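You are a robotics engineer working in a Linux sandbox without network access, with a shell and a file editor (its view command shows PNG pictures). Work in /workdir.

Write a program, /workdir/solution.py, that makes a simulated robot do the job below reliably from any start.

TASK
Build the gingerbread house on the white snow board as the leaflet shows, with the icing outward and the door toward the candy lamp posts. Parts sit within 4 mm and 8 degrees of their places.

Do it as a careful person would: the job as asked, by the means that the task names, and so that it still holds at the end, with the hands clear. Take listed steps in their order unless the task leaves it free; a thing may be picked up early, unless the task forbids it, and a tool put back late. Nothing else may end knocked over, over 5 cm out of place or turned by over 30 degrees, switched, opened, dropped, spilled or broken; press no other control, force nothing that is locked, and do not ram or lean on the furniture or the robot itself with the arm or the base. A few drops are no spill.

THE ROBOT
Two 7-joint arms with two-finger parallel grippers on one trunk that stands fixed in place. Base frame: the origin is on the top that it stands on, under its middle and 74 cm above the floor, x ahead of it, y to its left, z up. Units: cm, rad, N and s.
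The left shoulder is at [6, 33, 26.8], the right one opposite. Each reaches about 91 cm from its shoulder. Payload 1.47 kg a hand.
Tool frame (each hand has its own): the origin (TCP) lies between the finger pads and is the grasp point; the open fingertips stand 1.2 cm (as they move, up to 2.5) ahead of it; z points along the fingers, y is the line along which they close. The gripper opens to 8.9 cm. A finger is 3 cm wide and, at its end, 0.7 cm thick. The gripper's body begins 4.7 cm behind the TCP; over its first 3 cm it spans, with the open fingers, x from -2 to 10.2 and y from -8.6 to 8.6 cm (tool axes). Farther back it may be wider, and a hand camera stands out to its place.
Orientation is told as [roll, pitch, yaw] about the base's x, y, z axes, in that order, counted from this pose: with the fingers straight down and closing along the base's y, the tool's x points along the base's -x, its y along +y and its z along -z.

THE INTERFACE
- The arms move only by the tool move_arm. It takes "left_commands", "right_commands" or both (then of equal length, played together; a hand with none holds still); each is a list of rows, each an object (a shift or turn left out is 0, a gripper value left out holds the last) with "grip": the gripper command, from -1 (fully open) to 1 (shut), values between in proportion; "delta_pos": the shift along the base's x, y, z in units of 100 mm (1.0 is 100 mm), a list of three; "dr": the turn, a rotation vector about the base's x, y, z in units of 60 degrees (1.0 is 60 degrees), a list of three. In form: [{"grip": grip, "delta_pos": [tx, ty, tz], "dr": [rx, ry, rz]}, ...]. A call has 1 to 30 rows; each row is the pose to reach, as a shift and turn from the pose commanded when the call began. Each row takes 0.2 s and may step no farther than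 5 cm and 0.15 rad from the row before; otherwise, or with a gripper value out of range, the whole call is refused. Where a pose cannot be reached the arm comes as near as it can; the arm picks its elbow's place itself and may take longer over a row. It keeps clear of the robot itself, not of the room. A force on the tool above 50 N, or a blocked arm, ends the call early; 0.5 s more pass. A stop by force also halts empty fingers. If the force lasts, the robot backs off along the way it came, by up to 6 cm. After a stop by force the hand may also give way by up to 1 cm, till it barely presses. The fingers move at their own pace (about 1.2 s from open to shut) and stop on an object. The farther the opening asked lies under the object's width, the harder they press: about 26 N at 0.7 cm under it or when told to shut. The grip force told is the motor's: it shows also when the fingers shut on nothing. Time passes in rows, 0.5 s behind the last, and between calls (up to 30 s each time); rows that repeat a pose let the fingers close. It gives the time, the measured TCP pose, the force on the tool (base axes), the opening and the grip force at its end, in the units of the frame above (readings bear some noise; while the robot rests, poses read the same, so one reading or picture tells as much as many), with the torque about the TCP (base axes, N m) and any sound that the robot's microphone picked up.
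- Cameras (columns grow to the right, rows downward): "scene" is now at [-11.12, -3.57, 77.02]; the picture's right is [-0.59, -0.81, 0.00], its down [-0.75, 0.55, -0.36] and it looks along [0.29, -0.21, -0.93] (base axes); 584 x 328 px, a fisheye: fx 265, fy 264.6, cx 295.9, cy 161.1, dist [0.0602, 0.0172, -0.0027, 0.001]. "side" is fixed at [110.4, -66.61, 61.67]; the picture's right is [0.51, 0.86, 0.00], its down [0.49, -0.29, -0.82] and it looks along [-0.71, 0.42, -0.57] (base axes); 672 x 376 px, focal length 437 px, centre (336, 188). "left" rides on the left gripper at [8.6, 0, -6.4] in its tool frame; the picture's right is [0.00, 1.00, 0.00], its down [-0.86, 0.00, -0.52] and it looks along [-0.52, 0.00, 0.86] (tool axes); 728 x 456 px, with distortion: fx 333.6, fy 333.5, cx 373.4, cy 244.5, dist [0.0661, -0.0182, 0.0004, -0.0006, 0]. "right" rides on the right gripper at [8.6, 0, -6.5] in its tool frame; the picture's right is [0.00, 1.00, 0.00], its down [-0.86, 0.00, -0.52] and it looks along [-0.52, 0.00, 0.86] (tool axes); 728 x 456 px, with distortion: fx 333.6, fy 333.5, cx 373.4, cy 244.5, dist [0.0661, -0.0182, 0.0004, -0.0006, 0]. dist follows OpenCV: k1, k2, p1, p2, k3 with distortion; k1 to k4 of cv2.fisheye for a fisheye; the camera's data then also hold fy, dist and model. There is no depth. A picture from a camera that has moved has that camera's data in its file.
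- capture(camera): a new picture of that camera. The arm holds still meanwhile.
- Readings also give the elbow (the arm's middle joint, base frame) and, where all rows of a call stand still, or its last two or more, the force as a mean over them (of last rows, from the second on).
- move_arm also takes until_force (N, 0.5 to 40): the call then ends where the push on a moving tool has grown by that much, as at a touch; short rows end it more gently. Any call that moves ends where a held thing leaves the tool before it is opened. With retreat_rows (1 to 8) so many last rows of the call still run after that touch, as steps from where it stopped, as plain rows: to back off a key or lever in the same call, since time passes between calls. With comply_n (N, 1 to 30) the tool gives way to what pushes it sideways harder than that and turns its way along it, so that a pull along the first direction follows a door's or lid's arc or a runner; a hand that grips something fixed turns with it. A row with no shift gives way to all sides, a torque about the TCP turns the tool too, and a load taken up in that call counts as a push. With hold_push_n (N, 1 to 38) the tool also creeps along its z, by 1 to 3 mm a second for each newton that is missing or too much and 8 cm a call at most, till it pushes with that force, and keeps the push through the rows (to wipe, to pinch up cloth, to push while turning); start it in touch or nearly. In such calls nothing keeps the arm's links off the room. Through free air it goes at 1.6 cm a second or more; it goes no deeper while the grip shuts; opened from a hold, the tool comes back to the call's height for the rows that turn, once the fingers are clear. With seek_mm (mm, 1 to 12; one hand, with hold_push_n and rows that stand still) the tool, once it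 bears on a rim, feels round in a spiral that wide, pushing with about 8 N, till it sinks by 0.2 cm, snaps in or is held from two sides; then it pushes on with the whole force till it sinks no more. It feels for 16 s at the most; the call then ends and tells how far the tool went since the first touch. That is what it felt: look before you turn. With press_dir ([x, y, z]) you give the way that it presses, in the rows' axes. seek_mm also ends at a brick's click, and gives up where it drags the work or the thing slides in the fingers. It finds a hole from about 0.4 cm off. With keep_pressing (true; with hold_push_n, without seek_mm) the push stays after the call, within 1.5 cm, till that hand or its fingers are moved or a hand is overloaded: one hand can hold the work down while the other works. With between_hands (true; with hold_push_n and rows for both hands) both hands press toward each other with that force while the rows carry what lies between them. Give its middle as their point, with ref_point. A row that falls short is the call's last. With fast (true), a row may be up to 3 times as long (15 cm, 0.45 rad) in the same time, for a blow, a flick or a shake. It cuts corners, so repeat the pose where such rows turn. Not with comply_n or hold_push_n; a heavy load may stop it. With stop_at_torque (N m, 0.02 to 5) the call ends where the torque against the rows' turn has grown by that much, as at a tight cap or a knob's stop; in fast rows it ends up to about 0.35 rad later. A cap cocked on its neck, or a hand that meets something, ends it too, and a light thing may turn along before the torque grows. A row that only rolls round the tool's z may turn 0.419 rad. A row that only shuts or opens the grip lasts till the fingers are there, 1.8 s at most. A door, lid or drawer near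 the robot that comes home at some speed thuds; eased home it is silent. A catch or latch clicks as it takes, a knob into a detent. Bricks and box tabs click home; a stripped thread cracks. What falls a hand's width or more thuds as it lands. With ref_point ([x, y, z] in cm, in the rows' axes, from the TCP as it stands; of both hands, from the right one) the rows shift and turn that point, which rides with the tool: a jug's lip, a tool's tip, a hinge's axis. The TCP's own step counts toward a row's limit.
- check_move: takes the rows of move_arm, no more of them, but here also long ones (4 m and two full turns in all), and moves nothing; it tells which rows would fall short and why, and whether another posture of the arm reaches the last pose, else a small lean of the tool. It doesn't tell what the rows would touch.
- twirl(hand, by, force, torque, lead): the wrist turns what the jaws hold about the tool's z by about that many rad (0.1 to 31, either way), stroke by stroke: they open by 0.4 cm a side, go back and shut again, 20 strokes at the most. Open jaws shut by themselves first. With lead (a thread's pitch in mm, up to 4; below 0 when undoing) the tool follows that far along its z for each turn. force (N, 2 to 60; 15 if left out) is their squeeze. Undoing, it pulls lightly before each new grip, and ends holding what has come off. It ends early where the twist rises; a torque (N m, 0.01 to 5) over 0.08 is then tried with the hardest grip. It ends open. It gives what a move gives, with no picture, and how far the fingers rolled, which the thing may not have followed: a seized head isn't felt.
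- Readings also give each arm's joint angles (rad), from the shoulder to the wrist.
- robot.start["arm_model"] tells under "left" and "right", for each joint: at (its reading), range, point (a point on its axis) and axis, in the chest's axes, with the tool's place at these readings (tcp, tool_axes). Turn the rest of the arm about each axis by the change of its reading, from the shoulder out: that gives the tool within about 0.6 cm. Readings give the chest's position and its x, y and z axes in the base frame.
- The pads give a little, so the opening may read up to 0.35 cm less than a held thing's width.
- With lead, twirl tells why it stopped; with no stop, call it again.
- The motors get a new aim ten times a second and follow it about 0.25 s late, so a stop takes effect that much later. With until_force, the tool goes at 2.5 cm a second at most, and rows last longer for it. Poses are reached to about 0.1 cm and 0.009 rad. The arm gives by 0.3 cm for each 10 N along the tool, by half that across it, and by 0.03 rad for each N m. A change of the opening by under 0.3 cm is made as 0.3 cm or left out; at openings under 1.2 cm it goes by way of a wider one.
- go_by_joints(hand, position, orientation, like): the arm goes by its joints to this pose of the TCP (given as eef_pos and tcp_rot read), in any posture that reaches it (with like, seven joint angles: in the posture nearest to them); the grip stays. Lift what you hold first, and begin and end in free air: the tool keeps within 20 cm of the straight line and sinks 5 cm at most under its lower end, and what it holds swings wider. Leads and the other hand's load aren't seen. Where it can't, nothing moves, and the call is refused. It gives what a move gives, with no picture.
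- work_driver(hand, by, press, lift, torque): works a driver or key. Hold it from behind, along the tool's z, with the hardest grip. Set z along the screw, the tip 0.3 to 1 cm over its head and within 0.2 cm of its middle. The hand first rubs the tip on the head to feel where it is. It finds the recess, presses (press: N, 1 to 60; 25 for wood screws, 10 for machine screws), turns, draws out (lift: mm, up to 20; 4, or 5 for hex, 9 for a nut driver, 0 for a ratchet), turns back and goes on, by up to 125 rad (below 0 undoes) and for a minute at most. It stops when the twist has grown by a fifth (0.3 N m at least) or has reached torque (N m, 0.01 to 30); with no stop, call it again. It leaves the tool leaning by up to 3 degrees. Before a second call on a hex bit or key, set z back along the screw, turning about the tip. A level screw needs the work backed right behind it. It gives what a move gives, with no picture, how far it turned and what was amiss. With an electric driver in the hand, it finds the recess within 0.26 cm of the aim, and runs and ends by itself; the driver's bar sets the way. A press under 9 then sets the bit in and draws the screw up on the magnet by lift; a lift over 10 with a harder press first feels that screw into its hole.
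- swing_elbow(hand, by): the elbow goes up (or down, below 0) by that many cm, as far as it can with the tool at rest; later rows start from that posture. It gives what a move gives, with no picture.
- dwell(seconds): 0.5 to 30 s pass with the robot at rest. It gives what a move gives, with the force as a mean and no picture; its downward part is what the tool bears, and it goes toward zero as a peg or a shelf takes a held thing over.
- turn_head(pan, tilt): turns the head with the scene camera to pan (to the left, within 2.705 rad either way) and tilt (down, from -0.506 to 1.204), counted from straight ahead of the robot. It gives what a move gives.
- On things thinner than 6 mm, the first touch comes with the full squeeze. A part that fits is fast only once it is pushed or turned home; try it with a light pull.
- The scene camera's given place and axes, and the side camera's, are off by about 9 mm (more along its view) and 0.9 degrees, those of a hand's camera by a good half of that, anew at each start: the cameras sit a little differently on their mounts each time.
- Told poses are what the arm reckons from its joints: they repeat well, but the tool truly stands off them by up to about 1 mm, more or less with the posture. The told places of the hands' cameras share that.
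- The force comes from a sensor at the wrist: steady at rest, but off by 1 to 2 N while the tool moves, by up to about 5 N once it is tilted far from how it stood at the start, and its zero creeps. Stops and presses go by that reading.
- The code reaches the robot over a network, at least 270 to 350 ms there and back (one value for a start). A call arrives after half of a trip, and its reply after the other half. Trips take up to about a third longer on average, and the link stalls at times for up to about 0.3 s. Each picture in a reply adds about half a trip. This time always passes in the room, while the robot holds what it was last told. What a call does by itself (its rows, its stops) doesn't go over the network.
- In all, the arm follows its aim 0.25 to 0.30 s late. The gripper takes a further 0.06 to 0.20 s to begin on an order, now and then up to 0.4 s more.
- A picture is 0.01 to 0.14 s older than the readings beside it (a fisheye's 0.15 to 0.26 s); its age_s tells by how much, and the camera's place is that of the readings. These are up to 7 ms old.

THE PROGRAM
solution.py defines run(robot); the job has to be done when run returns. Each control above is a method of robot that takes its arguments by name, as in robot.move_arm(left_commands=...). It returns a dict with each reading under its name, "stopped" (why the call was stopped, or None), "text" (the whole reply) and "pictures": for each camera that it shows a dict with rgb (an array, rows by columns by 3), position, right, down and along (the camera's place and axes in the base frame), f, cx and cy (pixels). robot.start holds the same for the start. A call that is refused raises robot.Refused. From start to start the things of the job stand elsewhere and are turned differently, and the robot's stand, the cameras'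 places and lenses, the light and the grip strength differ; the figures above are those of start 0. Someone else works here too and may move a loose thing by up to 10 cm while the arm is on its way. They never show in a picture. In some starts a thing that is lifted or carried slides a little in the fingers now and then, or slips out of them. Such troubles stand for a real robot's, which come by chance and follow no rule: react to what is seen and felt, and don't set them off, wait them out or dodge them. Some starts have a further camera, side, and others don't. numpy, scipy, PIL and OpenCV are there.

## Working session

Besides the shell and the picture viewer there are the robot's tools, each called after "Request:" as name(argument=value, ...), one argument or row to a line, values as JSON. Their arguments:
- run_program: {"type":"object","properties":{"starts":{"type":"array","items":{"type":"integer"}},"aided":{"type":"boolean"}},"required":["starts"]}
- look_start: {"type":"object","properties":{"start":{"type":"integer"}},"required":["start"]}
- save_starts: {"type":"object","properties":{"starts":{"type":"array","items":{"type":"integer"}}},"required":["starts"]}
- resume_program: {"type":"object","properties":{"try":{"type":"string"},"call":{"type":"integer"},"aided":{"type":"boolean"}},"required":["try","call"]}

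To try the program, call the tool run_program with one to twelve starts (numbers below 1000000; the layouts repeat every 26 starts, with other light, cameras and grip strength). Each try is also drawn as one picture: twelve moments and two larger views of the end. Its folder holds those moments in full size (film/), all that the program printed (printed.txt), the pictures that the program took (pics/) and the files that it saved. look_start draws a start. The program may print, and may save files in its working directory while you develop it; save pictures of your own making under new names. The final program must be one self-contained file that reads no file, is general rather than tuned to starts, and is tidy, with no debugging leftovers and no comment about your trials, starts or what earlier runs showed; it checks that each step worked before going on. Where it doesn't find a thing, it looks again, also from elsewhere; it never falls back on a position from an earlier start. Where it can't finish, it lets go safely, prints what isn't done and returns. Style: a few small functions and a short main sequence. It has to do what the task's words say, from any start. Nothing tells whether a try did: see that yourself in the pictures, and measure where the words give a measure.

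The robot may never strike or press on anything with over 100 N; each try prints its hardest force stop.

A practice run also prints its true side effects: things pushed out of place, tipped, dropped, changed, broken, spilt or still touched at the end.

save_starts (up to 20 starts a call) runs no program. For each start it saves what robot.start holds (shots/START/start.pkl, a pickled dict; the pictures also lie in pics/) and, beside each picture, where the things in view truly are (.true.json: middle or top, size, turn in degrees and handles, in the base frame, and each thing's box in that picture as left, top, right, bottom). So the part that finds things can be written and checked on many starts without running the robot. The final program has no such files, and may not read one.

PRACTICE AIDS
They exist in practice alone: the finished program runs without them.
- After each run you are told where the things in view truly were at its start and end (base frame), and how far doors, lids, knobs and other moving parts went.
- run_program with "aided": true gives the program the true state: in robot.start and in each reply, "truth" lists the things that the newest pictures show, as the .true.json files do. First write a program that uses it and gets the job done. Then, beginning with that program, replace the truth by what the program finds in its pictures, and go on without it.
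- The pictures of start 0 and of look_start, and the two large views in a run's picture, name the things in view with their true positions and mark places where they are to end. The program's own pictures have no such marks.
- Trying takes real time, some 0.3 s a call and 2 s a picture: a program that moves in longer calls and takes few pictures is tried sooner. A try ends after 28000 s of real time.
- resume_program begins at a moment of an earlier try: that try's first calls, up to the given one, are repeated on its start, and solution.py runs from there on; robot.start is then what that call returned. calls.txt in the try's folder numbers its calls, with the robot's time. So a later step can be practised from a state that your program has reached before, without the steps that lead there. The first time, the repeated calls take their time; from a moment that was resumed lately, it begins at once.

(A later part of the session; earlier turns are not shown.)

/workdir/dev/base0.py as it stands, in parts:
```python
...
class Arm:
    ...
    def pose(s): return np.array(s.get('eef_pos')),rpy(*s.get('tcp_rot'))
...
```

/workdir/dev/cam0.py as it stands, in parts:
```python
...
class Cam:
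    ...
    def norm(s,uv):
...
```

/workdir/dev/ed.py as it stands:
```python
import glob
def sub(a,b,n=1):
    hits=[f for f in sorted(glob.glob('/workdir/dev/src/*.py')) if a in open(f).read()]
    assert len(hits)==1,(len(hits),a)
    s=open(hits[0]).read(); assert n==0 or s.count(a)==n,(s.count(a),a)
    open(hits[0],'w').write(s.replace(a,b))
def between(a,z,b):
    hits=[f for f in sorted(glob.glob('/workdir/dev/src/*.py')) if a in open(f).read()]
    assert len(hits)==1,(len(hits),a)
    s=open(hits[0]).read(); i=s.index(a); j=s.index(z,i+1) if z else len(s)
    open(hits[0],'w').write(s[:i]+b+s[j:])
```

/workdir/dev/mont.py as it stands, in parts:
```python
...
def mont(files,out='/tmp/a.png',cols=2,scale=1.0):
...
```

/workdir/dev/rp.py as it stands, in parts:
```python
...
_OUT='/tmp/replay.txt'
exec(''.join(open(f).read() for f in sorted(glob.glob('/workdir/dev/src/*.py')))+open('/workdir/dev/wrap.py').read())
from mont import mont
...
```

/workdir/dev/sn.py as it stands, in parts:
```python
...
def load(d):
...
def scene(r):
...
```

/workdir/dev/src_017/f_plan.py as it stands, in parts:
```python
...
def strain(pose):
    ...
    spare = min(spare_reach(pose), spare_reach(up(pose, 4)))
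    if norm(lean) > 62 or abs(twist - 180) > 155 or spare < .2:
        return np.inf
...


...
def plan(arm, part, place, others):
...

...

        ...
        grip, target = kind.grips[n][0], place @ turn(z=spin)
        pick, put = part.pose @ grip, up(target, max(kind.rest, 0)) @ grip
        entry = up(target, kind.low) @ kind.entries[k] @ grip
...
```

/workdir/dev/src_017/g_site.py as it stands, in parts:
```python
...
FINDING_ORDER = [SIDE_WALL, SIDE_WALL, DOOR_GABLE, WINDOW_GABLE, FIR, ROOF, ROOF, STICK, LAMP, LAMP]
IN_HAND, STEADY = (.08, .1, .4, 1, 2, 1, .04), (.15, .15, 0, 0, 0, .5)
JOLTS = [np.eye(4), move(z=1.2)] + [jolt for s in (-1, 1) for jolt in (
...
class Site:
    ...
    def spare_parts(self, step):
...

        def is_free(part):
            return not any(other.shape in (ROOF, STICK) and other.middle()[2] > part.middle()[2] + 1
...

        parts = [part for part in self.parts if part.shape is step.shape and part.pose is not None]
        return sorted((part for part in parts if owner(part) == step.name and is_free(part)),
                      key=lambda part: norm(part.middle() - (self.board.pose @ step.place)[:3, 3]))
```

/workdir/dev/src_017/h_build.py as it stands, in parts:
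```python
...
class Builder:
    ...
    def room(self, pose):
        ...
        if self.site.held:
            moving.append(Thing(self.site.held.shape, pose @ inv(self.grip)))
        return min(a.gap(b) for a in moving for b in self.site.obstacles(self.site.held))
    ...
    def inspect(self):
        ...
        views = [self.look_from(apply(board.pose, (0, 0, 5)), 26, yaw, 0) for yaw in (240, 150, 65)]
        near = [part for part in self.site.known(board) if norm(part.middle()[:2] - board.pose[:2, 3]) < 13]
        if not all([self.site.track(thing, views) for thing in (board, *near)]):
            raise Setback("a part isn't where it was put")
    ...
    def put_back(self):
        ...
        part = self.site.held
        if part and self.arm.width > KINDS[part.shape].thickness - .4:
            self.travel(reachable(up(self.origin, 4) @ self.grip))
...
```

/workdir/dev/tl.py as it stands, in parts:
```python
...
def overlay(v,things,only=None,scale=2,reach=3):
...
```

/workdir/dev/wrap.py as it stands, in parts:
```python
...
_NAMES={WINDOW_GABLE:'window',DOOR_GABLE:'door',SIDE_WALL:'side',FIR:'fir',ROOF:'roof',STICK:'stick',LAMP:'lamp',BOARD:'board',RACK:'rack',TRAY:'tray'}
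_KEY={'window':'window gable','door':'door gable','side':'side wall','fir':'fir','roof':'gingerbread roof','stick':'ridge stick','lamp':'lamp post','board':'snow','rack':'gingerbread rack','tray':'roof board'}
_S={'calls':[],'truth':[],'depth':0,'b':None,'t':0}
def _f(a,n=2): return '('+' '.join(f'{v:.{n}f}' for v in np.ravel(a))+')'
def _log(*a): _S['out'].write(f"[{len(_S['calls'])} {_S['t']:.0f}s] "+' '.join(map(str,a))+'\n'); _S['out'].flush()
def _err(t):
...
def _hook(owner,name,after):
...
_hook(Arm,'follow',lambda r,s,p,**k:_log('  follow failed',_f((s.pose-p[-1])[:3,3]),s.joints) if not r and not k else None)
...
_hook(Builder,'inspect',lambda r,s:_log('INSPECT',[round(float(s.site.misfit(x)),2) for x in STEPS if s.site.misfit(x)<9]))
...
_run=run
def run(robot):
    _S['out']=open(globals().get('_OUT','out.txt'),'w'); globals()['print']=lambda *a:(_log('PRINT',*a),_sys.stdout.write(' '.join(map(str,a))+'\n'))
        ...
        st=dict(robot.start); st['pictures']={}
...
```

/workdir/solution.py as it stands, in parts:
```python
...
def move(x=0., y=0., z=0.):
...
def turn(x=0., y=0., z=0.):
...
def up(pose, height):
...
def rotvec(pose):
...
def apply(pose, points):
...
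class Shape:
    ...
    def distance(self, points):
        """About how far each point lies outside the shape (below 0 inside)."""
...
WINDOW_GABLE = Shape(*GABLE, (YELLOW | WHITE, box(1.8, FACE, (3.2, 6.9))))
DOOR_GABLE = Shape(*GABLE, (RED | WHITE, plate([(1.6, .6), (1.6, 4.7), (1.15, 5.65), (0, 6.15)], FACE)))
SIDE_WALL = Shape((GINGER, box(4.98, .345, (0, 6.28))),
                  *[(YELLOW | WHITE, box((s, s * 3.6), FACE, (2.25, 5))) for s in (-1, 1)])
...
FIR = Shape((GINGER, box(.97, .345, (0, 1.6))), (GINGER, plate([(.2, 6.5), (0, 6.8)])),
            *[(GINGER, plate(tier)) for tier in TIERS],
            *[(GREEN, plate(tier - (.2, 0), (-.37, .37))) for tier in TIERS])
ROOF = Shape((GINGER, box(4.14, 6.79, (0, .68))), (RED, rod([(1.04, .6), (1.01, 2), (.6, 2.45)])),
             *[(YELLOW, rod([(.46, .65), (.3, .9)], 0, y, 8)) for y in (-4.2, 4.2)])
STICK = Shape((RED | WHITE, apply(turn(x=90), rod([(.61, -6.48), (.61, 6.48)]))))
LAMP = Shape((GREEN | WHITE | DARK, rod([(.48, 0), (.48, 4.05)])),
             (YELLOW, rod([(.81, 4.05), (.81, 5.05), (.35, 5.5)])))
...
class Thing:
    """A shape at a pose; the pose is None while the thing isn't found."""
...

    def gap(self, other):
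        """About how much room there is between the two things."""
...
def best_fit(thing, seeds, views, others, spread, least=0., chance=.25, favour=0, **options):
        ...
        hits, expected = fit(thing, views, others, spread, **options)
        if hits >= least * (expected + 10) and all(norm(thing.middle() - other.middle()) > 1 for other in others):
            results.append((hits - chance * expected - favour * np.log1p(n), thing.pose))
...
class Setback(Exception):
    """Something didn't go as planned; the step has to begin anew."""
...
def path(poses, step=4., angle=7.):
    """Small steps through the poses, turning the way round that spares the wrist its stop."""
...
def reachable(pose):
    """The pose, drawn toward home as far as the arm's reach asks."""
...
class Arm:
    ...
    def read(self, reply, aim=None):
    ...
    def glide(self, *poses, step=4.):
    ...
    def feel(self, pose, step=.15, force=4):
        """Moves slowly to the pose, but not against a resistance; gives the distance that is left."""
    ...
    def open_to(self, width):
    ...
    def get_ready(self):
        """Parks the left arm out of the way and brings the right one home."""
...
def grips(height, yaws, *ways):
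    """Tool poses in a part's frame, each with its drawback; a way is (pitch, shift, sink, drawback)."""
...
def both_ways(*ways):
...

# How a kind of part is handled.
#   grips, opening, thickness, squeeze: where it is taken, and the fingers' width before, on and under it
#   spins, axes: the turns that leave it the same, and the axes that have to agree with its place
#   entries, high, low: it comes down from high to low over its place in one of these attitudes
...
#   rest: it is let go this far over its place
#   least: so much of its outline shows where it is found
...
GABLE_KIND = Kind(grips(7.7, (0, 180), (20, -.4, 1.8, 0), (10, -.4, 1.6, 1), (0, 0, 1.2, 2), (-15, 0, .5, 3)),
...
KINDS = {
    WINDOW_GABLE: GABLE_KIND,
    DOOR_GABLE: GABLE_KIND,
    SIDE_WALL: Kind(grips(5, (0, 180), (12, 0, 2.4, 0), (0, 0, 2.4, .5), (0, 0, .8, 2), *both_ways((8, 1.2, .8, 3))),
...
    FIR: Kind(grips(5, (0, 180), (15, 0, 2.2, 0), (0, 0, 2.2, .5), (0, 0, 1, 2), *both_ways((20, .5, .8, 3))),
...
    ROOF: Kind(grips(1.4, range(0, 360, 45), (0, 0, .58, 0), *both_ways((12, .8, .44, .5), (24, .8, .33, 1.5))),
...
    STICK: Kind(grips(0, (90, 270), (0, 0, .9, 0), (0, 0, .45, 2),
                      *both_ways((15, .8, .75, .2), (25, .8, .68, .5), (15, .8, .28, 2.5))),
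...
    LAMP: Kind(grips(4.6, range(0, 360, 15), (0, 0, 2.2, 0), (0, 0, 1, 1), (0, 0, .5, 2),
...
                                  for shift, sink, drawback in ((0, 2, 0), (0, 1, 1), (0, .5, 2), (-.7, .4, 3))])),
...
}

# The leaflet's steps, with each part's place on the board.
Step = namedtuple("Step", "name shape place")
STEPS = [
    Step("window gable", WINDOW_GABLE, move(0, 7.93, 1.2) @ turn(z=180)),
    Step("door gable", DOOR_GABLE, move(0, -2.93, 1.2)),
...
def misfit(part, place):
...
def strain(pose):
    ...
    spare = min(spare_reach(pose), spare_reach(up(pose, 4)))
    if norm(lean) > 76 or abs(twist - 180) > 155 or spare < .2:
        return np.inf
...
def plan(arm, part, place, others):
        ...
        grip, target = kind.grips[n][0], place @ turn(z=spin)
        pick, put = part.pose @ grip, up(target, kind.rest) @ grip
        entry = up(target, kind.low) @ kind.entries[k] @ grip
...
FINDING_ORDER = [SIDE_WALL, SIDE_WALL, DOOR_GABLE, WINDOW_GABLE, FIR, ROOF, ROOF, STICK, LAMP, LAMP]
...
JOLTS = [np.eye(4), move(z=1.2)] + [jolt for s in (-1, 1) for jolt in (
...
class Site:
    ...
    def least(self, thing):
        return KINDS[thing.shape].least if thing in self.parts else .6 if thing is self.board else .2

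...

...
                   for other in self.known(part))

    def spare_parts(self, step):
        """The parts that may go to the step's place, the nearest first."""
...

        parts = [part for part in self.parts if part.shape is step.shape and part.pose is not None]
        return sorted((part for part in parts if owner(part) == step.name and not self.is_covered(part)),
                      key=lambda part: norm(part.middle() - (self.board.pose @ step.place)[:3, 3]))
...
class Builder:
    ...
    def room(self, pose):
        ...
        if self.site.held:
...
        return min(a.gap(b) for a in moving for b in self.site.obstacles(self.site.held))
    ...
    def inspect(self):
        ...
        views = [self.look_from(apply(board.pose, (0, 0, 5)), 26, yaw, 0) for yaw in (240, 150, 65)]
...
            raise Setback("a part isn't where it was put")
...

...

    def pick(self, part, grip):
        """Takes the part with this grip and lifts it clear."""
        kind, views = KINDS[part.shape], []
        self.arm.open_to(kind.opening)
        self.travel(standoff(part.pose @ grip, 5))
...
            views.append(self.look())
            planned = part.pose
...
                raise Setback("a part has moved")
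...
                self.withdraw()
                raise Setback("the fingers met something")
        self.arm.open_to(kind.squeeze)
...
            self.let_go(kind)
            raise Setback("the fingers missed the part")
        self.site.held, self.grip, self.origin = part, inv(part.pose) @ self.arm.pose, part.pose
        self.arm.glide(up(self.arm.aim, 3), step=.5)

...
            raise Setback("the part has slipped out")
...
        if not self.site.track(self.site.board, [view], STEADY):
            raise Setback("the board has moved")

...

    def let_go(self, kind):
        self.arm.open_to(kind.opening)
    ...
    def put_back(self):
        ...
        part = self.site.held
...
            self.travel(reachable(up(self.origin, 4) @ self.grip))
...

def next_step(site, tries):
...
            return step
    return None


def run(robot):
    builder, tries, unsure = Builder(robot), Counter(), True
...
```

```bash
cd /workdir/dev; cp -r src src_017; cat > /tmp/e.py <<'EOF'
import sys; sys.path.insert(0,'/workdir/dev')
from ed import *
between('# How a kind of part is handled.','# The leaflet\'s steps','''# How a kind of part is handled.
#   grips, opening, thickness, squeeze: where it is taken, and the fingers' width before, on and under it
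#   spins, axes: the turns that leave it the same, and the axes that have to agree with its place
#   entries, high, low: it comes down from high to low over its place in one of these attitudes
#   depth, push: how deep its groove or socket is, and how hard it may be pushed into it
#   rest: it is let go this far over its place
#   least: so much of its outline shows where it is found
Kind = namedtuple("Kind", "grips opening thickness squeeze spins axes entries high low depth push rest least",
                  defaults=((0, 180), (1, 2), [move(y=-.75)], 6.5, 1.8, 0, 4, 0, .3))
GABLE_KIND = Kind(grips(7.7, (0, 180), (20, -.4, 1.8, 0), (10, -.4, 1.6, 1), (0, 0, 1.2, 2), (-15, 0, .5, 3)),
                  2.2, .69, .2, spins=[0], depth=1.24, push=9)
KINDS = {
    WINDOW_GABLE: GABLE_KIND,
    DOOR_GABLE: GABLE_KIND,
    SIDE_WALL: Kind(grips(5, (0, 180), (12, 0, 2.4, 0), (0, 0, 2.4, .5), (0, 0, .8, 2), *both_ways((8, 1.2, .8, 3))),
                    2.2, .69, .2, spins=[0], entries=[turn(z=22), turn(z=-22)], high=10, depth=1.3, push=9),
    FIR: Kind(grips(5, (0, 180), (15, 0, 2.2, 0), (0, 0, 2.2, .5), (0, 0, 1, 2), *both_ways((20, .5, .8, 3))),
              2.2, .69, .62, depth=1.04, least=.18),
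    ROOF: Kind(grips(1.4, range(0, 360, 45), (0, 0, .58, 0), *both_ways((12, .8, .44, .5), (24, .8, .33, 1.5))),
               4, 2.05, 1.45, entries=[np.eye(4)], high=4, low=1.5),
    STICK: Kind(grips(0, (90, 270), (0, 0, .9, 0), (0, 0, .45, 2),
                      *both_ways((15, .8, .75, .2), (25, .8, .68, .5), (15, .8, .28, 2.5))),
                2.6, 1.2, .7, axes=[1], entries=[np.eye(4)], high=4.5, rest=1., least=.25),
    LAMP: Kind(grips(4.6, range(0, 360, 15), (0, 0, 2.2, 0), (0, 0, 1, 1), (0, 0, .5, 2),
                     *both_ways(*[(pitch, shift, sink, drawback) for pitch in (15, 30, 45, 58, 72)
                                  for shift, sink, drawback in ((0, 2, 0), (0, 1, 1), (0, .5, 2), (-.7, .4, 3))])),
               3, 1.6, 1.07, spins=range(0, 360, 30), axes=[2], high=4.5, depth=1.14, least=.22),
}

''')
sub("if norm(lean) > 62 or","if norm(lean) > 76 or")
sub("up(target, max(kind.rest, 0)) @ grip","up(target, kind.rest) @ grip")
sub("IN_HAND, STEADY = (.08, .1, .4, 1, 2, 1, .04), (.15, .15, 0, 0, 0, .5)","IN_HAND, STEADY = (.15, .1, .25, 1, 2.5, 1, .02), (.15, .15, 0, 0, 0, .5)")
sub('''            moving.append(Thing(self.site.held.shape, pose @ inv(self.grip)))''','''            moving += [Thing(self.site.held.shape, up(pose, -sag) @ inv(self.grip)) for sag in (0, 2.5)]''')
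sub('''        if not all([self.site.track(thing, views) for thing in (board, *near)]):''','''        if not all([self.site.track(board, views)] + [self.site.measure(part, views) for part in near]):''')
sub('''        near = [part for part in self.site.known(board) if norm(part.middle()[:2] - board.pose[:2, 3]) < 13]''',
'''        near = [part for part in self.site.parts
                if part.pose is not None and norm(part.middle()[:2] - board.pose[:2, 3]) < 13]''')
between('    def pick(self, part, grip):','    def let_go(self','''    def holds(self, kind):
        return abs(self.arm.width - kind.thickness) < .4 and self.arm.squeeze > 1

    def pick(self, part, grip):
        """Takes the part with this grip and lifts it clear."""
        kind, views = KINDS[part.shape], []
        self.arm.open_to(kind.opening)
        self.travel(standoff(part.pose @ grip, 5))
        for back, step in (3, .5), (0, .2):
            views.append(self.look())
            planned = part.pose
            if not (self.site.track(part, views[-1:]) and self.site.track(part, views)) or misfit(part, planned) > 3:
                raise Setback("a part has moved")
            if self.arm.feel(part.pose @ grip @ move(z=-back), step) > .4:
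                self.withdraw()
                raise Setback("the fingers met something")
        self.arm.open_to(kind.squeeze)
        if not self.holds(kind):
            self.let_go(kind)
            raise Setback("the fingers missed the part")
        self.site.held, self.grip, self.origin = part, inv(part.pose) @ self.arm.pose, part.pose
        self.arm.glide(up(self.arm.aim, 3), step=.5)

    def regard(self):
        """Checks the load and measures the board under it, and how a roof or lamp sits in the fingers."""
        part, view, tool = self.site.held, self.look(), self.arm.pose
        kind, middle = KINDS[part.shape], move(*part.shape.middle)
        if not self.holds(kind):
            raise Setback("the part has slipped out")
        if part.shape in (ROOF, LAMP):
            squeezed = tool @ np.diag([1, self.arm.width / kind.thickness, 1, 1]) @ inv(tool)
            seeds = [squeezed @ up(tool @ turn(y=tilt), -slid) @ inv(self.grip) for tilt in (0, -8, 8) for slid in (0, .6)]
            part.pose = seeds[0]
            if self.site.track(part, [view], IN_HAND, seeds, pivot=tool):
                self.grip = middle @ inv(move(*part.middle()) @ turn(*rotvec(part.pose))) @ tool
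            part.pose = tool @ inv(self.grip)
        if not self.site.track(self.site.board, [view], STEADY):
            raise Setback("the board has moved")

    def over(self, place, height):
        """The tool's pose that holds its load this high over a place on the board."""
        return up(self.site.board.pose, height) @ place @ self.grip

    def gauge(self, kind, place):
        """Stands the load on its groove's rim, which squares it and tells how far it has slid in the fingers."""
        self.arm.feel(self.over(place, kind.depth - .4), .2, kind.push)
        self.grip = up(self.grip, (self.arm.pose - self.over(place, kind.depth))[2, 3])
        self.arm.glide(self.over(place, kind.low), step=.4)

    def hook_in(self, place):
        """Sets one corner of a gable into the groove, slides it to the groove's end and lowers the other."""
        def tipped(along, height):
            return self.over(place @ move(along - 5.48) @ turn(y=-6) @ move(5.48), height)

        self.arm.feel(tipped(.6, 1.7), .3)
        self.arm.feel(tipped(.6, .5), force=8)
        self.arm.feel(tipped(-.4, .5), step=.08)
        corner = self.arm.aim @ inv(self.grip) @ move(-5.48)
        self.arm.feel(corner @ turn(y=6) @ inv(corner) @ self.arm.aim, force=10)

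    def lower_into(self, kind, place):
        """Lowers the load to its place; False if it stops short of it."""
        if kind is GABLE_KIND:
            self.hook_in(place)
        else:
            self.arm.feel(self.over(place, kind.low - .1))
        seat = self.over(place, kind.rest)[2, 3]
        self.arm.feel(up(self.arm.aim, seat - .25 - self.arm.aim[2, 3]), force=kind.push)
        return self.arm.pose[2, 3] < seat + .45

    def put(self, place, entry):
        """Brings the load to its place on the board, and tries again a little aside while it doesn't go in."""
        part = self.site.held
        kind = KINDS[part.shape]
        self.travel(reachable(self.over(place @ entry, kind.high)))
        self.regard()
        for shift in (0, 0), (0, 0), (.18, 0), (-.18, 0), (0, .18), (0, -.18), (.3, .1), (-.3, -.1):
            self.arm.feel(self.over(place @ entry, kind.low), .4)
            if kind.depth:
                self.gauge(kind, place @ entry)
            self.arm.feel(self.over(place, kind.low), .3)
            self.regard()
            if self.lower_into(kind, place @ move(*shift)):
                self.let_go(kind)
                part.pose = self.site.board.pose @ place
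                return
            self.arm.glide(up(self.arm.aim, kind.low), step=.5)
            self.regard()
            self.arm.feel(self.over(place @ entry, self.arm.aim[2, 3] - self.over(place, 0)[2, 3]), .3)
        raise Setback("the part doesn't go into its place")

''')
sub("if part and self.arm.width > KINDS[part.shape].thickness - .4:","if part and self.holds(KINDS[part.shape]):")
between('''        def is_free(part):''','''        parts = [part for part in self.parts if part.shape is step.shape and part.pose is not None]''','')
sub("if owner(part) == step.name and is_free(part))","if owner(part) == step.name and not self.is_covered(part))")
sub('''    def spare_parts(self, step):''','''    def is_covered(self, part):
        return any(other.shape in (ROOF, STICK) and other.middle()[2] > part.middle()[2] + 1 and other.gap(part) < .5
                   for other in self.known(part))

    def spare_parts(self, step):''')
between('def next_step(site, tries):','def run(robot):','''def next_step(site, tries):
    """The first step that isn't done; a part that is nearly right is only set again while it is free and fresh."""
    for step, later in zip(STEPS, STEPS[1:] + STEPS[-1:]):
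        fresh = tries[step.name] < 3 and (later is step or not tries[later.name])
        if site.misfit(step) > (.75 if fresh else 1.1) and (site.misfit(step) > 3 or site.spare_parts(step)):
            return step
    return None


''')
EOF
python3 /tmp/e.py
python3 - <<'EOF'
s=open('/workdir/dev/wrap.py').read()
s=s.replace("_hook(Builder,'regard_load',lambda r,s:_log('  load grip',_f(s.grip[:3,3]),_f(s.grip[:3,2],3),'w',s.arm.width))",
"""_hook(Builder,'regard',lambda r,s:_log('  load',_err(s.site.held),'grip',_f(s.grip[:3,3]),_f(s.grip[:3,2],2),'w',s.arm.width,s.arm.squeeze))
_hook(Builder,'gauge',lambda r,s,*a:_log('  gauged grip',_f(s.grip[:3,3])))
_hook(Builder,'lower_into',lambda r,s,k,p:_log('LOWER',r,_f(apply(inv(s.site.board.pose@p)@s.arm.pose@inv(s.grip),(0,0,0)))))
def _snap(r,b):
    K=b.site.known()
    _S.setdefault('snaps',[]).append(dict(n=len(_S['calls']),t=_S['t'],arm=b.arm.pose,width=b.arm.width,mount=b.site.mount,held=(K.index(b.site.held) if b.site.held else None),
      grip=b.grip,things=[(_NAMES[t.shape],t.pose) for t in K],truth=_S['truth'],meta=_S['calls'][-1][2]['pictures']['right'],caller=_sys._getframe(2).f_code.co_name+'/'+_sys._getframe(3).f_code.co_name))
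_hook(Builder,'look',_snap)""")
s=s.replace("""        _pickle.dump((st,_S['calls']),open('calls.pkl','wb'))""","""        _pickle.dump((st,_S['calls']),open('calls.pkl','wb')); _pickle.dump(_S.get('snaps'),open('snaps.pkl','wb'))""")
open('/workdir/dev/wrap.py','w').write(s+'\n')
EOF
cat > x_fir.py <<'EOF'

def _trials(b,kind,offs):
    arm,site=b.arm,b.site; step=STEPS[9]; KINDS[FIR]=kind
    part=site.spare_parts(step)[0]
    grip,spin,entry=plan(arm,part,site.board.pose@step.place,site.obstacles(part))
    b.pick(part,grip); place=step.place@spin; _log('TRIAL grip',arm.width,arm.squeeze)
    b.travel(reachable(b.over(place@entry,6))); b.regard()
    def tr():
        b.look(); x=[x for x in _S['truth'] if 'fir' in x['name']]
        return (x[0]['centre'],x[0]['tilt']) if x else None
    for dx,dy in offs:
        arm.feel(b.over(place@entry,kind.low),.4); b.gauge(kind,place@entry); arm.feel(b.over(place,kind.low),.3); b.regard(); e=_err(part)
        ok=b.lower_into(kind,place@move(dx,dy)); t=tr(); _log('TRIAL',(dx,dy),ok,t,'grip z %.2f'%b.grip[2,3],arm.squeeze,'| before',e[e.index('ERR'):])
        if (dx,dy)==offs[-1]: break
        arm.glide(up(arm.aim,kind.low),step=.5)
    b.let_go(kind); part.pose=site.board.pose@place; b.inspect(); _log('TRIAL end',_err(part))
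def _run(robot):
    b=Builder(robot); b.arm.get_ready(); b.survey()
    face=KINDS[FIR]
    tips=face._replace(grips=grips(1.6,(90,270),*both_ways((40,.0,.3,0))),opening=6.2,thickness=5.2,squeeze=4.8,push=6)
    offs=[(0,0),(.15,0),(-.15,0),(0,.12),(0,-.12),(0,0)]
    for kind in tips,face:
        try: _trials(b,kind,offs)
        except (Setback,robot.Refused) as e:
            _log('TRIAL setback',e); b.put_back(); b.survey()
EOF
cat src/*.py wrap.py x_fir.py > ../solution.py; python3 -c "exec(open('/workdir/solution.py').read())"
```

```text
(no output)
```

Request:
run_program(
  starts=[1,4,7],
  aided=true,
)

```text
start 1: the program ran to its end; ended at 157 s after 68 calls; force stops 0; side effects: none; picture: runs/018_start1/film.png
truly, at the start (base frame, cm): white snow board middle [50.2, -21.2, 1.2], turned -2.0 degrees; gingerbread window gable middle [23.5, -6.8, 6.5], turned 0.0 degrees; gingerbread door gable middle [23.5, -12.4, 6.5], turned 0.0 degrees; gingerbread side wall middle [23.5, -18.0, 4.2], turned 0.0 degrees; gingerbread side wall middle [23.5, -23.6, 4.2], turned 0.0 degrees; gingerbread roof middle [72.5, -8.6, 2.3], turned 90.0 degrees; gingerbread roof middle [72.5, -20.2, 2.3], turned 90.0 degrees; peppermint ridge stick middle [72.5, -29.2, 2.3], turned 90.0 degrees; candy lamp post middle [11.4, -24.1, 2.8], turned 49.0 degrees; candy lamp post middle [29.6, -26.6, 3.8], turned 14.0 degrees; iced fir cookie middle [23.5, -29.2, 4.4], turned 0.0 degrees; gingerbread leaflet middle [42.4, 11.7, 13.3], turned 2.0 degrees; gingerbread rack middle [23.5, -18.0, 1.2], turned 0.0 degrees; roof board middle [72.5, -18.0, 1.1], turned 0.0 degrees
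truly, at the end (base frame, cm): white snow board middle [50.2, -21.2, 1.2], turned -2.0 degrees; gingerbread window gable middle [23.5, -6.8, 6.5], turned 0.0 degrees; gingerbread door gable middle [23.5, -12.4, 6.5], turned 0.0 degrees; gingerbread side wall middle [23.5, -18.0, 4.2], turned 0.0 degrees; gingerbread side wall middle [23.5, -23.6, 4.2], turned 0.0 degrees; gingerbread roof middle [72.5, -8.6, 2.3], turned 90.0 degrees; gingerbread roof middle [72.5, -20.2, 2.3], turned 90.0 degrees; peppermint ridge stick middle [72.5, -29.2, 2.3], turned 90.0 degrees; candy lamp post middle [11.4, -24.1, 2.8], turned 49.0 degrees; candy lamp post middle [29.6, -26.6, 3.8], turned 14.0 degrees; iced fir cookie middle [58.0, -25.4, 2.4], turned -2.0 degrees; gingerbread rack middle [23.5, -18.0, 1.2], turned 0.0 degrees; gingerbread leaflet middle [42.4, 11.7, 13.3], turned 2.0 degrees; roof board middle [72.5, -18.0, 1.1], turned 0.0 degrees
  File "solution.py", line 1080, in run
    try: _run(_Proxy(robot))
         ~~~~^^^^^^^^^^^^^^^
  File "solution.py", line 1109, in _run
    try: _trials(b,kind,offs)
         ~~~~~~~^^^^^^^^^^^^^
  File "solution.py", line 1091, in _trials
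    grip,spin,entry=plan(arm,part,site.board.pose@step.place,site.obstacles(part))
    ^^^^^^^^^^^^^^^
TypeError: cannot unpack non-iterable NoneType object

start 4: the program ran to its end; ended at 183 s after 79 calls; force stops 0; side effects: none; picture: runs/018_start4/film.png
truly, at the start (base frame, cm): white snow board middle [49.1, -23.0, 1.2], turned 3.0 degrees; gingerbread window gable middle [23.5, -6.8, 6.5], turned 0.0 degrees; gingerbread door gable middle [23.5, -12.4, 6.5], turned 0.0 degrees; gingerbread side wall middle [23.5, -18.0, 4.2], turned 0.0 degrees; gingerbread side wall middle [23.5, -23.6, 4.2], turned 0.0 degrees; gingerbread roof middle [72.5, -8.6, 2.3], turned 90.0 degrees; gingerbread roof middle [72.5, -20.2, 2.3], turned 90.0 degrees; peppermint ridge stick middle [72.5, -29.2, 2.3], turned 90.0 degrees; candy lamp post middle [12.7, -12.9, 2.8], turned 167.0 degrees; candy lamp post middle [34.0, -18.8, 2.8], turned -48.0 degrees; iced fir cookie middle [23.5, -29.2, 4.4], turned 0.0 degrees; gingerbread leaflet middle [39.7, 10.0, 13.3], turned 0.0 degrees; gingerbread rack middle [23.5, -18.0, 1.2], turned 0.0 degrees
truly, at the end (base frame, cm): white snow board middle [49.1, -23.0, 1.2], turned 3.0 degrees; gingerbread window gable middle [23.5, -6.8, 6.5], turned 0.0 degrees; gingerbread door gable middle [23.5, -12.4, 6.5], turned 0.0 degrees; gingerbread side wall middle [23.5, -18.0, 4.2], turned 0.0 degrees; gingerbread side wall middle [23.5, -23.6, 4.2], turned 0.0 degrees; gingerbread roof middle [72.5, -8.6, 2.3], turned 90.0 degrees; gingerbread roof middle [72.5, -20.2, 2.3], turned 90.0 degrees; peppermint ridge stick middle [72.5, -29.2, 2.3], turned 90.0 degrees; candy lamp post middle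 [12.7, -12.9, 2.8], turned 167.0 degrees; candy lamp post middle [34.0, -18.8, 2.8], turned -48.0 degrees; iced fir cookie middle [57.4, -26.9, 2.3], turned 3.0 degrees; gingerbread rack middle [23.5, -18.0, 1.2], turned 0.0 degrees; gingerbread leaflet middle [39.7, 10.0, 13.3], turned 0.0 degrees; roof board middle [72.5, -18.0, 1.1], turned 0.0 degrees

start 7: the program ran to its end; ended at 218 s after 94 calls; force stops 0; side effects: none; picture: runs/018_start7/film.png
truly, at the start (base frame, cm): white snow board middle [50.4, -18.7, 1.2], turned -3.0 degrees; gingerbread window gable middle [23.5, -6.8, 6.5], turned 0.0 degrees; gingerbread door gable middle [23.5, -12.4, 6.5], turned 0.0 degrees; gingerbread side wall middle [23.5, -18.0, 4.2], turned 0.0 degrees; gingerbread side wall middle [23.5, -23.6, 4.2], turned 0.0 degrees; gingerbread roof middle [72.5, -8.6, 2.3], turned 90.0 degrees; gingerbread roof middle [72.5, -20.2, 2.3], turned 90.0 degrees; peppermint ridge stick middle [72.5, -29.2, 2.3], turned 90.0 degrees; candy lamp post middle [20.5, -26.3, 3.8], turned -19.0 degrees; candy lamp post middle [32.7, -24.8, 2.8], turned -23.0 degrees; iced fir cookie middle [23.5, -29.2, 4.4], turned 0.0 degrees; gingerbread leaflet middle [38.7, 11.5, 13.3], turned 9.0 degrees; gingerbread rack middle [23.5, -18.0, 1.2], turned 0.0 degrees; roof board middle [72.5, -18.0, 1.1], turned 0.0 degrees
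truly, at the end (base frame, cm): white snow board middle [50.4, -18.7, 1.2], turned -3.0 degrees; gingerbread window gable middle [23.5, -6.8, 6.5], turned 0.0 degrees; gingerbread door gable middle [23.5, -12.4, 6.5], turned 0.0 degrees; gingerbread side wall middle [23.5, -18.0, 4.2], turned 0.0 degrees; gingerbread side wall middle [23.5, -23.6, 4.2], turned 0.0 degrees; gingerbread roof middle [72.5, -8.6, 2.3], turned 90.0 degrees; gingerbread roof middle [72.5, -20.2, 2.3], turned 90.0 degrees; peppermint ridge stick middle [72.5, -29.2, 2.3], turned 90.0 degrees; candy lamp post middle [20.5, -26.3, 3.8], turned -19.0 degrees; candy lamp post middle [32.7, -24.8, 2.8], turned -23.0 degrees; iced fir cookie middle [58.1, -26.2, 4.6], turned -3.0 degrees; gingerbread rack middle [23.5, -18.0, 1.2], turned 0.0 degrees; gingerbread leaflet middle [38.7, 11.5, 13.3], turned 9.0 degrees; roof board middle [72.5, -18.0, 1.1], turned 0.0 degrees
```

```bash
cd /workdir; for d in runs/018_*; do echo $d; grep -h "TRIAL\|Error\|PLAN" $d/out.txt | cut -c1-200 | sed 's/^\[[^]]*\] //'; done
```

```text
runs/018_start1
PLAN fir drawback [0] tcp (-0.0 -1.4 3.3) z (0.00 0.64 -0.77) pick lean/twist (40 0) 128 put (40 -1) 102 cpu 8
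TRIAL grip 5.2 10.6
TRIAL (0, 0) False ([58.0, -28.8, 5.8], 10) grip z 2.87 10.5 | before ERR(-0.1 0.0 0.3) ttilt 10
TRIAL setback a part isn't where it was put
PLAN none fir at(23.3 -12.5 4.4) tilt 1 ERR(-34.7 12.9 2.0) ttilt 105
TypeError: cannot unpack non-iterable NoneType object
runs/018_start4
PLAN fir drawback [0] tcp (-0.0 -1.4 3.3) z (0.00 0.64 -0.77) pick lean/twist (40 1) 128 put (40 2) 108 cpu 10
TRIAL grip 5.2 14.2
TRIAL (0, 0) False ([57.5, -29.8, 5.7], 17) grip z 2.94 14.5 | before ERR(0.1 -0.3 0.3) ttilt 15
TRIAL end at(58.1 -30.0 4.6) tilt 0 ERR(0.7 -3.1 2.3) ttilt 103
PLAN fir drawback [0.5] tcp (0.0 -0.0 5.3) z (-0.00 0.00 -1.00) pick lean/twist (-0 -0) 179 put (-0 0) 179 cpu 11
TRIAL setback a part has moved
runs/018_start7
PLAN fir drawback [0] tcp (-0.0 -1.4 3.3) z (0.00 0.64 -0.77) pick lean/twist (40 0) 128 put (40 -2) 99 cpu 9
TRIAL grip 5.2 13.5
TRIAL setback the board has moved
PLAN fir drawback [0] tcp (0.1 -0.0 5.3) z (-0.26 0.00 -0.97) pick lean/twist (-0 15) 171 put (1 15) 171 cpu 16
TRIAL grip 0.73 3.0
TRIAL (0, 0) False ([58.1, -26.3, 5.5], 1) grip z 5.11 3.8 | before ERR(0.1 0.1 -0.2) ttilt 1
TRIAL end at(58.1 -26.2 4.6) tilt 0 ERR(0.0 -0.0 -0.0) ttilt 0
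```

```bash
cd /workdir; grep -n -B8 -A1 "board has moved" runs/018_start7/out.txt | cut -c1-180; tail -22 runs/018_start7/out.txt | cut -c1-200; cd dev; cat > /tmp/s.py <<'EOF'
from sn import *
R=load('018_start7'); ims=[]
for r in R:
    if 'regard' in r['caller']:
        v,T,h=scene(r); ims.append(cv2.resize(overlay(v,T,[T[0]]+([h] if h else [])),None,fx=.6,fy=.6,interpolation=cv2.INTER_AREA)); print(r['n'])
mont(ims[:4],'/tmp/a.png',2)
EOF
PYTHONPATH=. python3 /tmp/s.py
```

```text
24-[30 74s] TRIAL grip 5.2 13.5
25-[32 79s]   track board (222, 306) at(50.4 -18.8 1.2) tilt 0 ERR(0.0 -0.1 0.1) ttilt 0
26-[32 79s]   load at(58.1 -27.0 10.6) tilt 0 ERR(0.0 0.1 -0.0) ttilt 2 grip (0.01 -1.39 3.32) (0.00 0.64 -0.77) w 5.2 13.7
27-[34 84s] stop: stopped in row 6 (right hand): the force on the tool changed by as much as was asked; the  F [-0.7, -0.6, 0.1]
28-[35 86s] stop: stopped in row 3 (right hand): the force on the tool changed by as much as was asked; the  F [-0.9, -0.6, 0.6]
29-[35 86s]   feel left 0.47 z 5.63
30-[36 87s]   gauged grip (0.01 -1.39 3.39)
31-[38 89s]   track board (81, 226) None
32:[38 89s] TRIAL setback the board has moved
33-[41 102s] stop: stopped in row 8 (right hand): the force on the tool changed by as much as was asked; the  F [-0.5, -0.5, 0.7]
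[68 164s]   track fir (40, 61) at(23.6 -29.2 4.3) tilt 0 ERR(-0.0 -0.0 -0.1) ttilt 0
[68 164s]   track fir (89, 119) at(23.6 -29.2 4.4) tilt 1 ERR(0.0 -0.0 -0.0) ttilt 0
[70 170s]   grip 0.62 0.73 2.9
[71 172s] TRIAL grip 0.73 3.0
[73 177s]   track board (182, 270) at(50.5 -18.7 1.2) tilt 0 ERR(0.1 -0.0 0.1) ttilt 0
[73 177s]   load at(58.1 -27.0 10.6) tilt 0 ERR(0.1 0.0 -0.1) ttilt 1 grip (0.06 -0.03 5.23) (-0.26 0.00 -0.97) w 0.73 3.0
[75 182s] stop: stopped in row 6 (right hand): the force on the tool changed by as much as was asked; the  F [-0.2, -0.3, -0.2]
[76 184s] stop: stopped in row 3 (right hand): the force on the tool changed by as much as was asked; the  F [-0.1, -0.1, -0.3]
[76 184s]   feel left 0.28 z 7.35
[77 186s]   gauged grip (0.06 -0.03 5.11)
[79 187s]   track board (122, 150) at(50.6 -18.7 1.2) tilt 0 ERR(0.2 -0.0 0.1) ttilt 0
[79 187s]   load at(58.2 -26.2 6.4) tilt 0 ERR(0.1 0.1 -0.2) ttilt 1 grip (0.06 -0.03 5.11) (-0.26 0.00 -0.97) w 0.73 2.6
[81 191s] stop: stopped in row 10 (right hand): the force on the tool changed by as much as was asked; the F [0.1, -0.2, -0.4]
[82 193s] stop: stopped in row 4 (right hand): the force on the tool changed by as much as was asked; the  F [0.1, -0.1, -0.2]
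[82 193s]   feel left 0.86 z 6.92
[82 193s] LOWER False (-0.01 -0.01 0.61)
[83 193s] TRIAL (0, 0) False ([58.1, -26.3, 5.5], 1) grip z 5.11 3.8 | before ERR(0.1 0.1 -0.2) ttilt 1
[92 213s]   track board (1028, 1104) at(50.5 -18.7 1.2) tilt 0 ERR(0.1 0.0 0.1) ttilt 0
[92 213s]   best fir [(216, 366), (215, 368), (212, 365)] at(58.1 -26.2 4.6) tilt 0 ERR(0.0 -0.0 -0.0) ttilt 0
[92 213s]   track fir (210, 364) at(58.1 -26.2 4.6) tilt 0 ERR(0.0 -0.0 -0.0) ttilt 0
[94 218s] INSPECT [0.12]
[94 218s] TRIAL end at(58.1 -26.2 4.6) tilt 0 ERR(0.0 -0.0 -0.0) ttilt 0Traceback (most recent call last):
  File "/tmp/s.py", line 1, in <module>
    from sn import *
  File "/workdir/dev/sn.py", line 2, in <module>
    from rp import *
  File "/workdir/dev/rp.py", line 5, in <module>
    exec(''.join(open(f).read() for f in sorted(glob.glob('/workdir/dev/src/*.py')))+open('/workdir/dev/wrap.py').read())
    ~~~~^^^^^^^^^^^^^^^^^^^^^^^^^^^^^^^^^^^^^^^^^^^^^^^^^^^^^^^^^^^^^^^^^^^^^^^^^^^^^^^^^^^^^^^^^^^^^^^^^^^^^^^^^^^^^^^^^
  File "<string>", line 11, in <module>
ModuleNotFoundError: No module named 'cv2'
```

View /tmp/a.png

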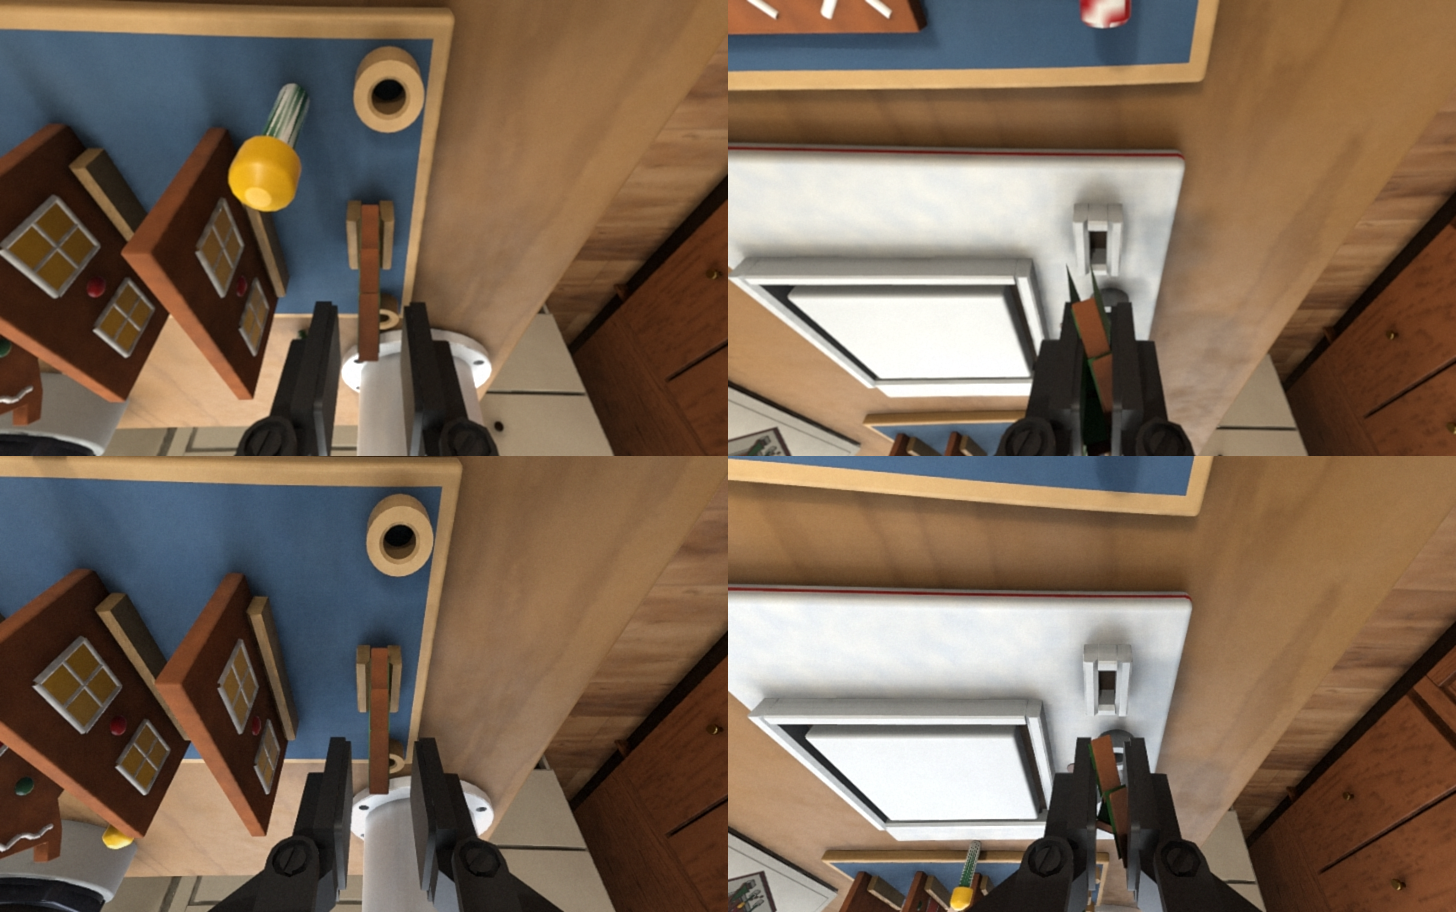

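```bash
cd /workdir/dev; cat > /tmp/e.py <<'EOF'
import sys; sys.path.insert(0,'/workdir/dev')
from ed import *
sub("all(norm(thing.middle() - other.middle()) > 1 for other in others)","not any(other.encloses(thing.middle()) for other in others)")
sub('''    def gap(self, other):''','''    def encloses(self, point):
        return norm(point - self.middle()) < 1 or self.shape.distance(apply(inv(self.pose), [point]))[0] < 0

    def gap(self, other):''')
sub("return KINDS[thing.shape].least if thing in self.parts else .6 if thing is self.board else .2","return KINDS[thing.shape].least if thing in self.parts else .4 if thing is self.board else .2")
EOF
python3 /tmp/e.py
cat > x_fir.py <<'EOF'

def _trials(b,step,offs,**kw):
    arm,site=b.arm,b.site; kind=KINDS[step.shape]=KINDS[step.shape]._replace(**kw)
    part=site.spare_parts(step)[0]; settle_roll(part)
    grip,spin,entry=plan(arm,part,site.board.pose@step.place,site.obstacles(part))
    b.pick(part,grip); place=step.place@spin; _log('TRIAL grip',arm.width,arm.squeeze,kw)
    b.travel(reachable(b.over(place@entry,6))); b.regard()
    def tr():
        b.look(); x=min([x for x in _S['truth'] if _KEY[_NAMES[part.shape]] in x['name']],key=lambda x:norm(x['centre']-part.middle()))
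        return (x['centre'][2],x['tilt'])
    for n,(dx,dy) in enumerate(offs):
        arm.feel(b.over(place@entry,kind.low),.4); b.gauge(kind,place@entry); arm.feel(b.over(place,kind.low),.3); b.regard(); e=_err(part); eb=_err(site.board)
        ok=b.lower_into(kind,place@move(dx,dy)); t=tr(); _log('TRIAL',(dx,dy),ok,t,'gz %.2f'%b.grip[2,3],'|',e[e.index('ERR'):],'board',eb[eb.index('ERR'):-8])
        if n==len(offs)-1: break
        arm.glide(up(arm.aim,kind.low),step=.5)
    b.let_go(kind); part.pose=site.board.pose@place; b.inspect(); _log('TRIAL end',_err(part))
def _run(robot):
    b=Builder(robot); b.arm.get_ready(); b.survey()
    offs=[(0,0),(.12,0),(-.12,0),(0,.12),(0,-.12),(0,0)]
    for k,kw in (7,dict(push=4)),(8,dict(push=7)),(9,dict(push=3)):
        try: _trials(b,STEPS[k],offs,**kw)
        except (Setback,robot.Refused,TypeError) as e:
            _log('TRIAL setback',e); b.put_back(); b.survey()
EOF
cat src/*.py wrap.py x_fir.py > ../solution.py; python3 -c "exec(open('/workdir/solution.py').read())"
```

```text
(no output)
```

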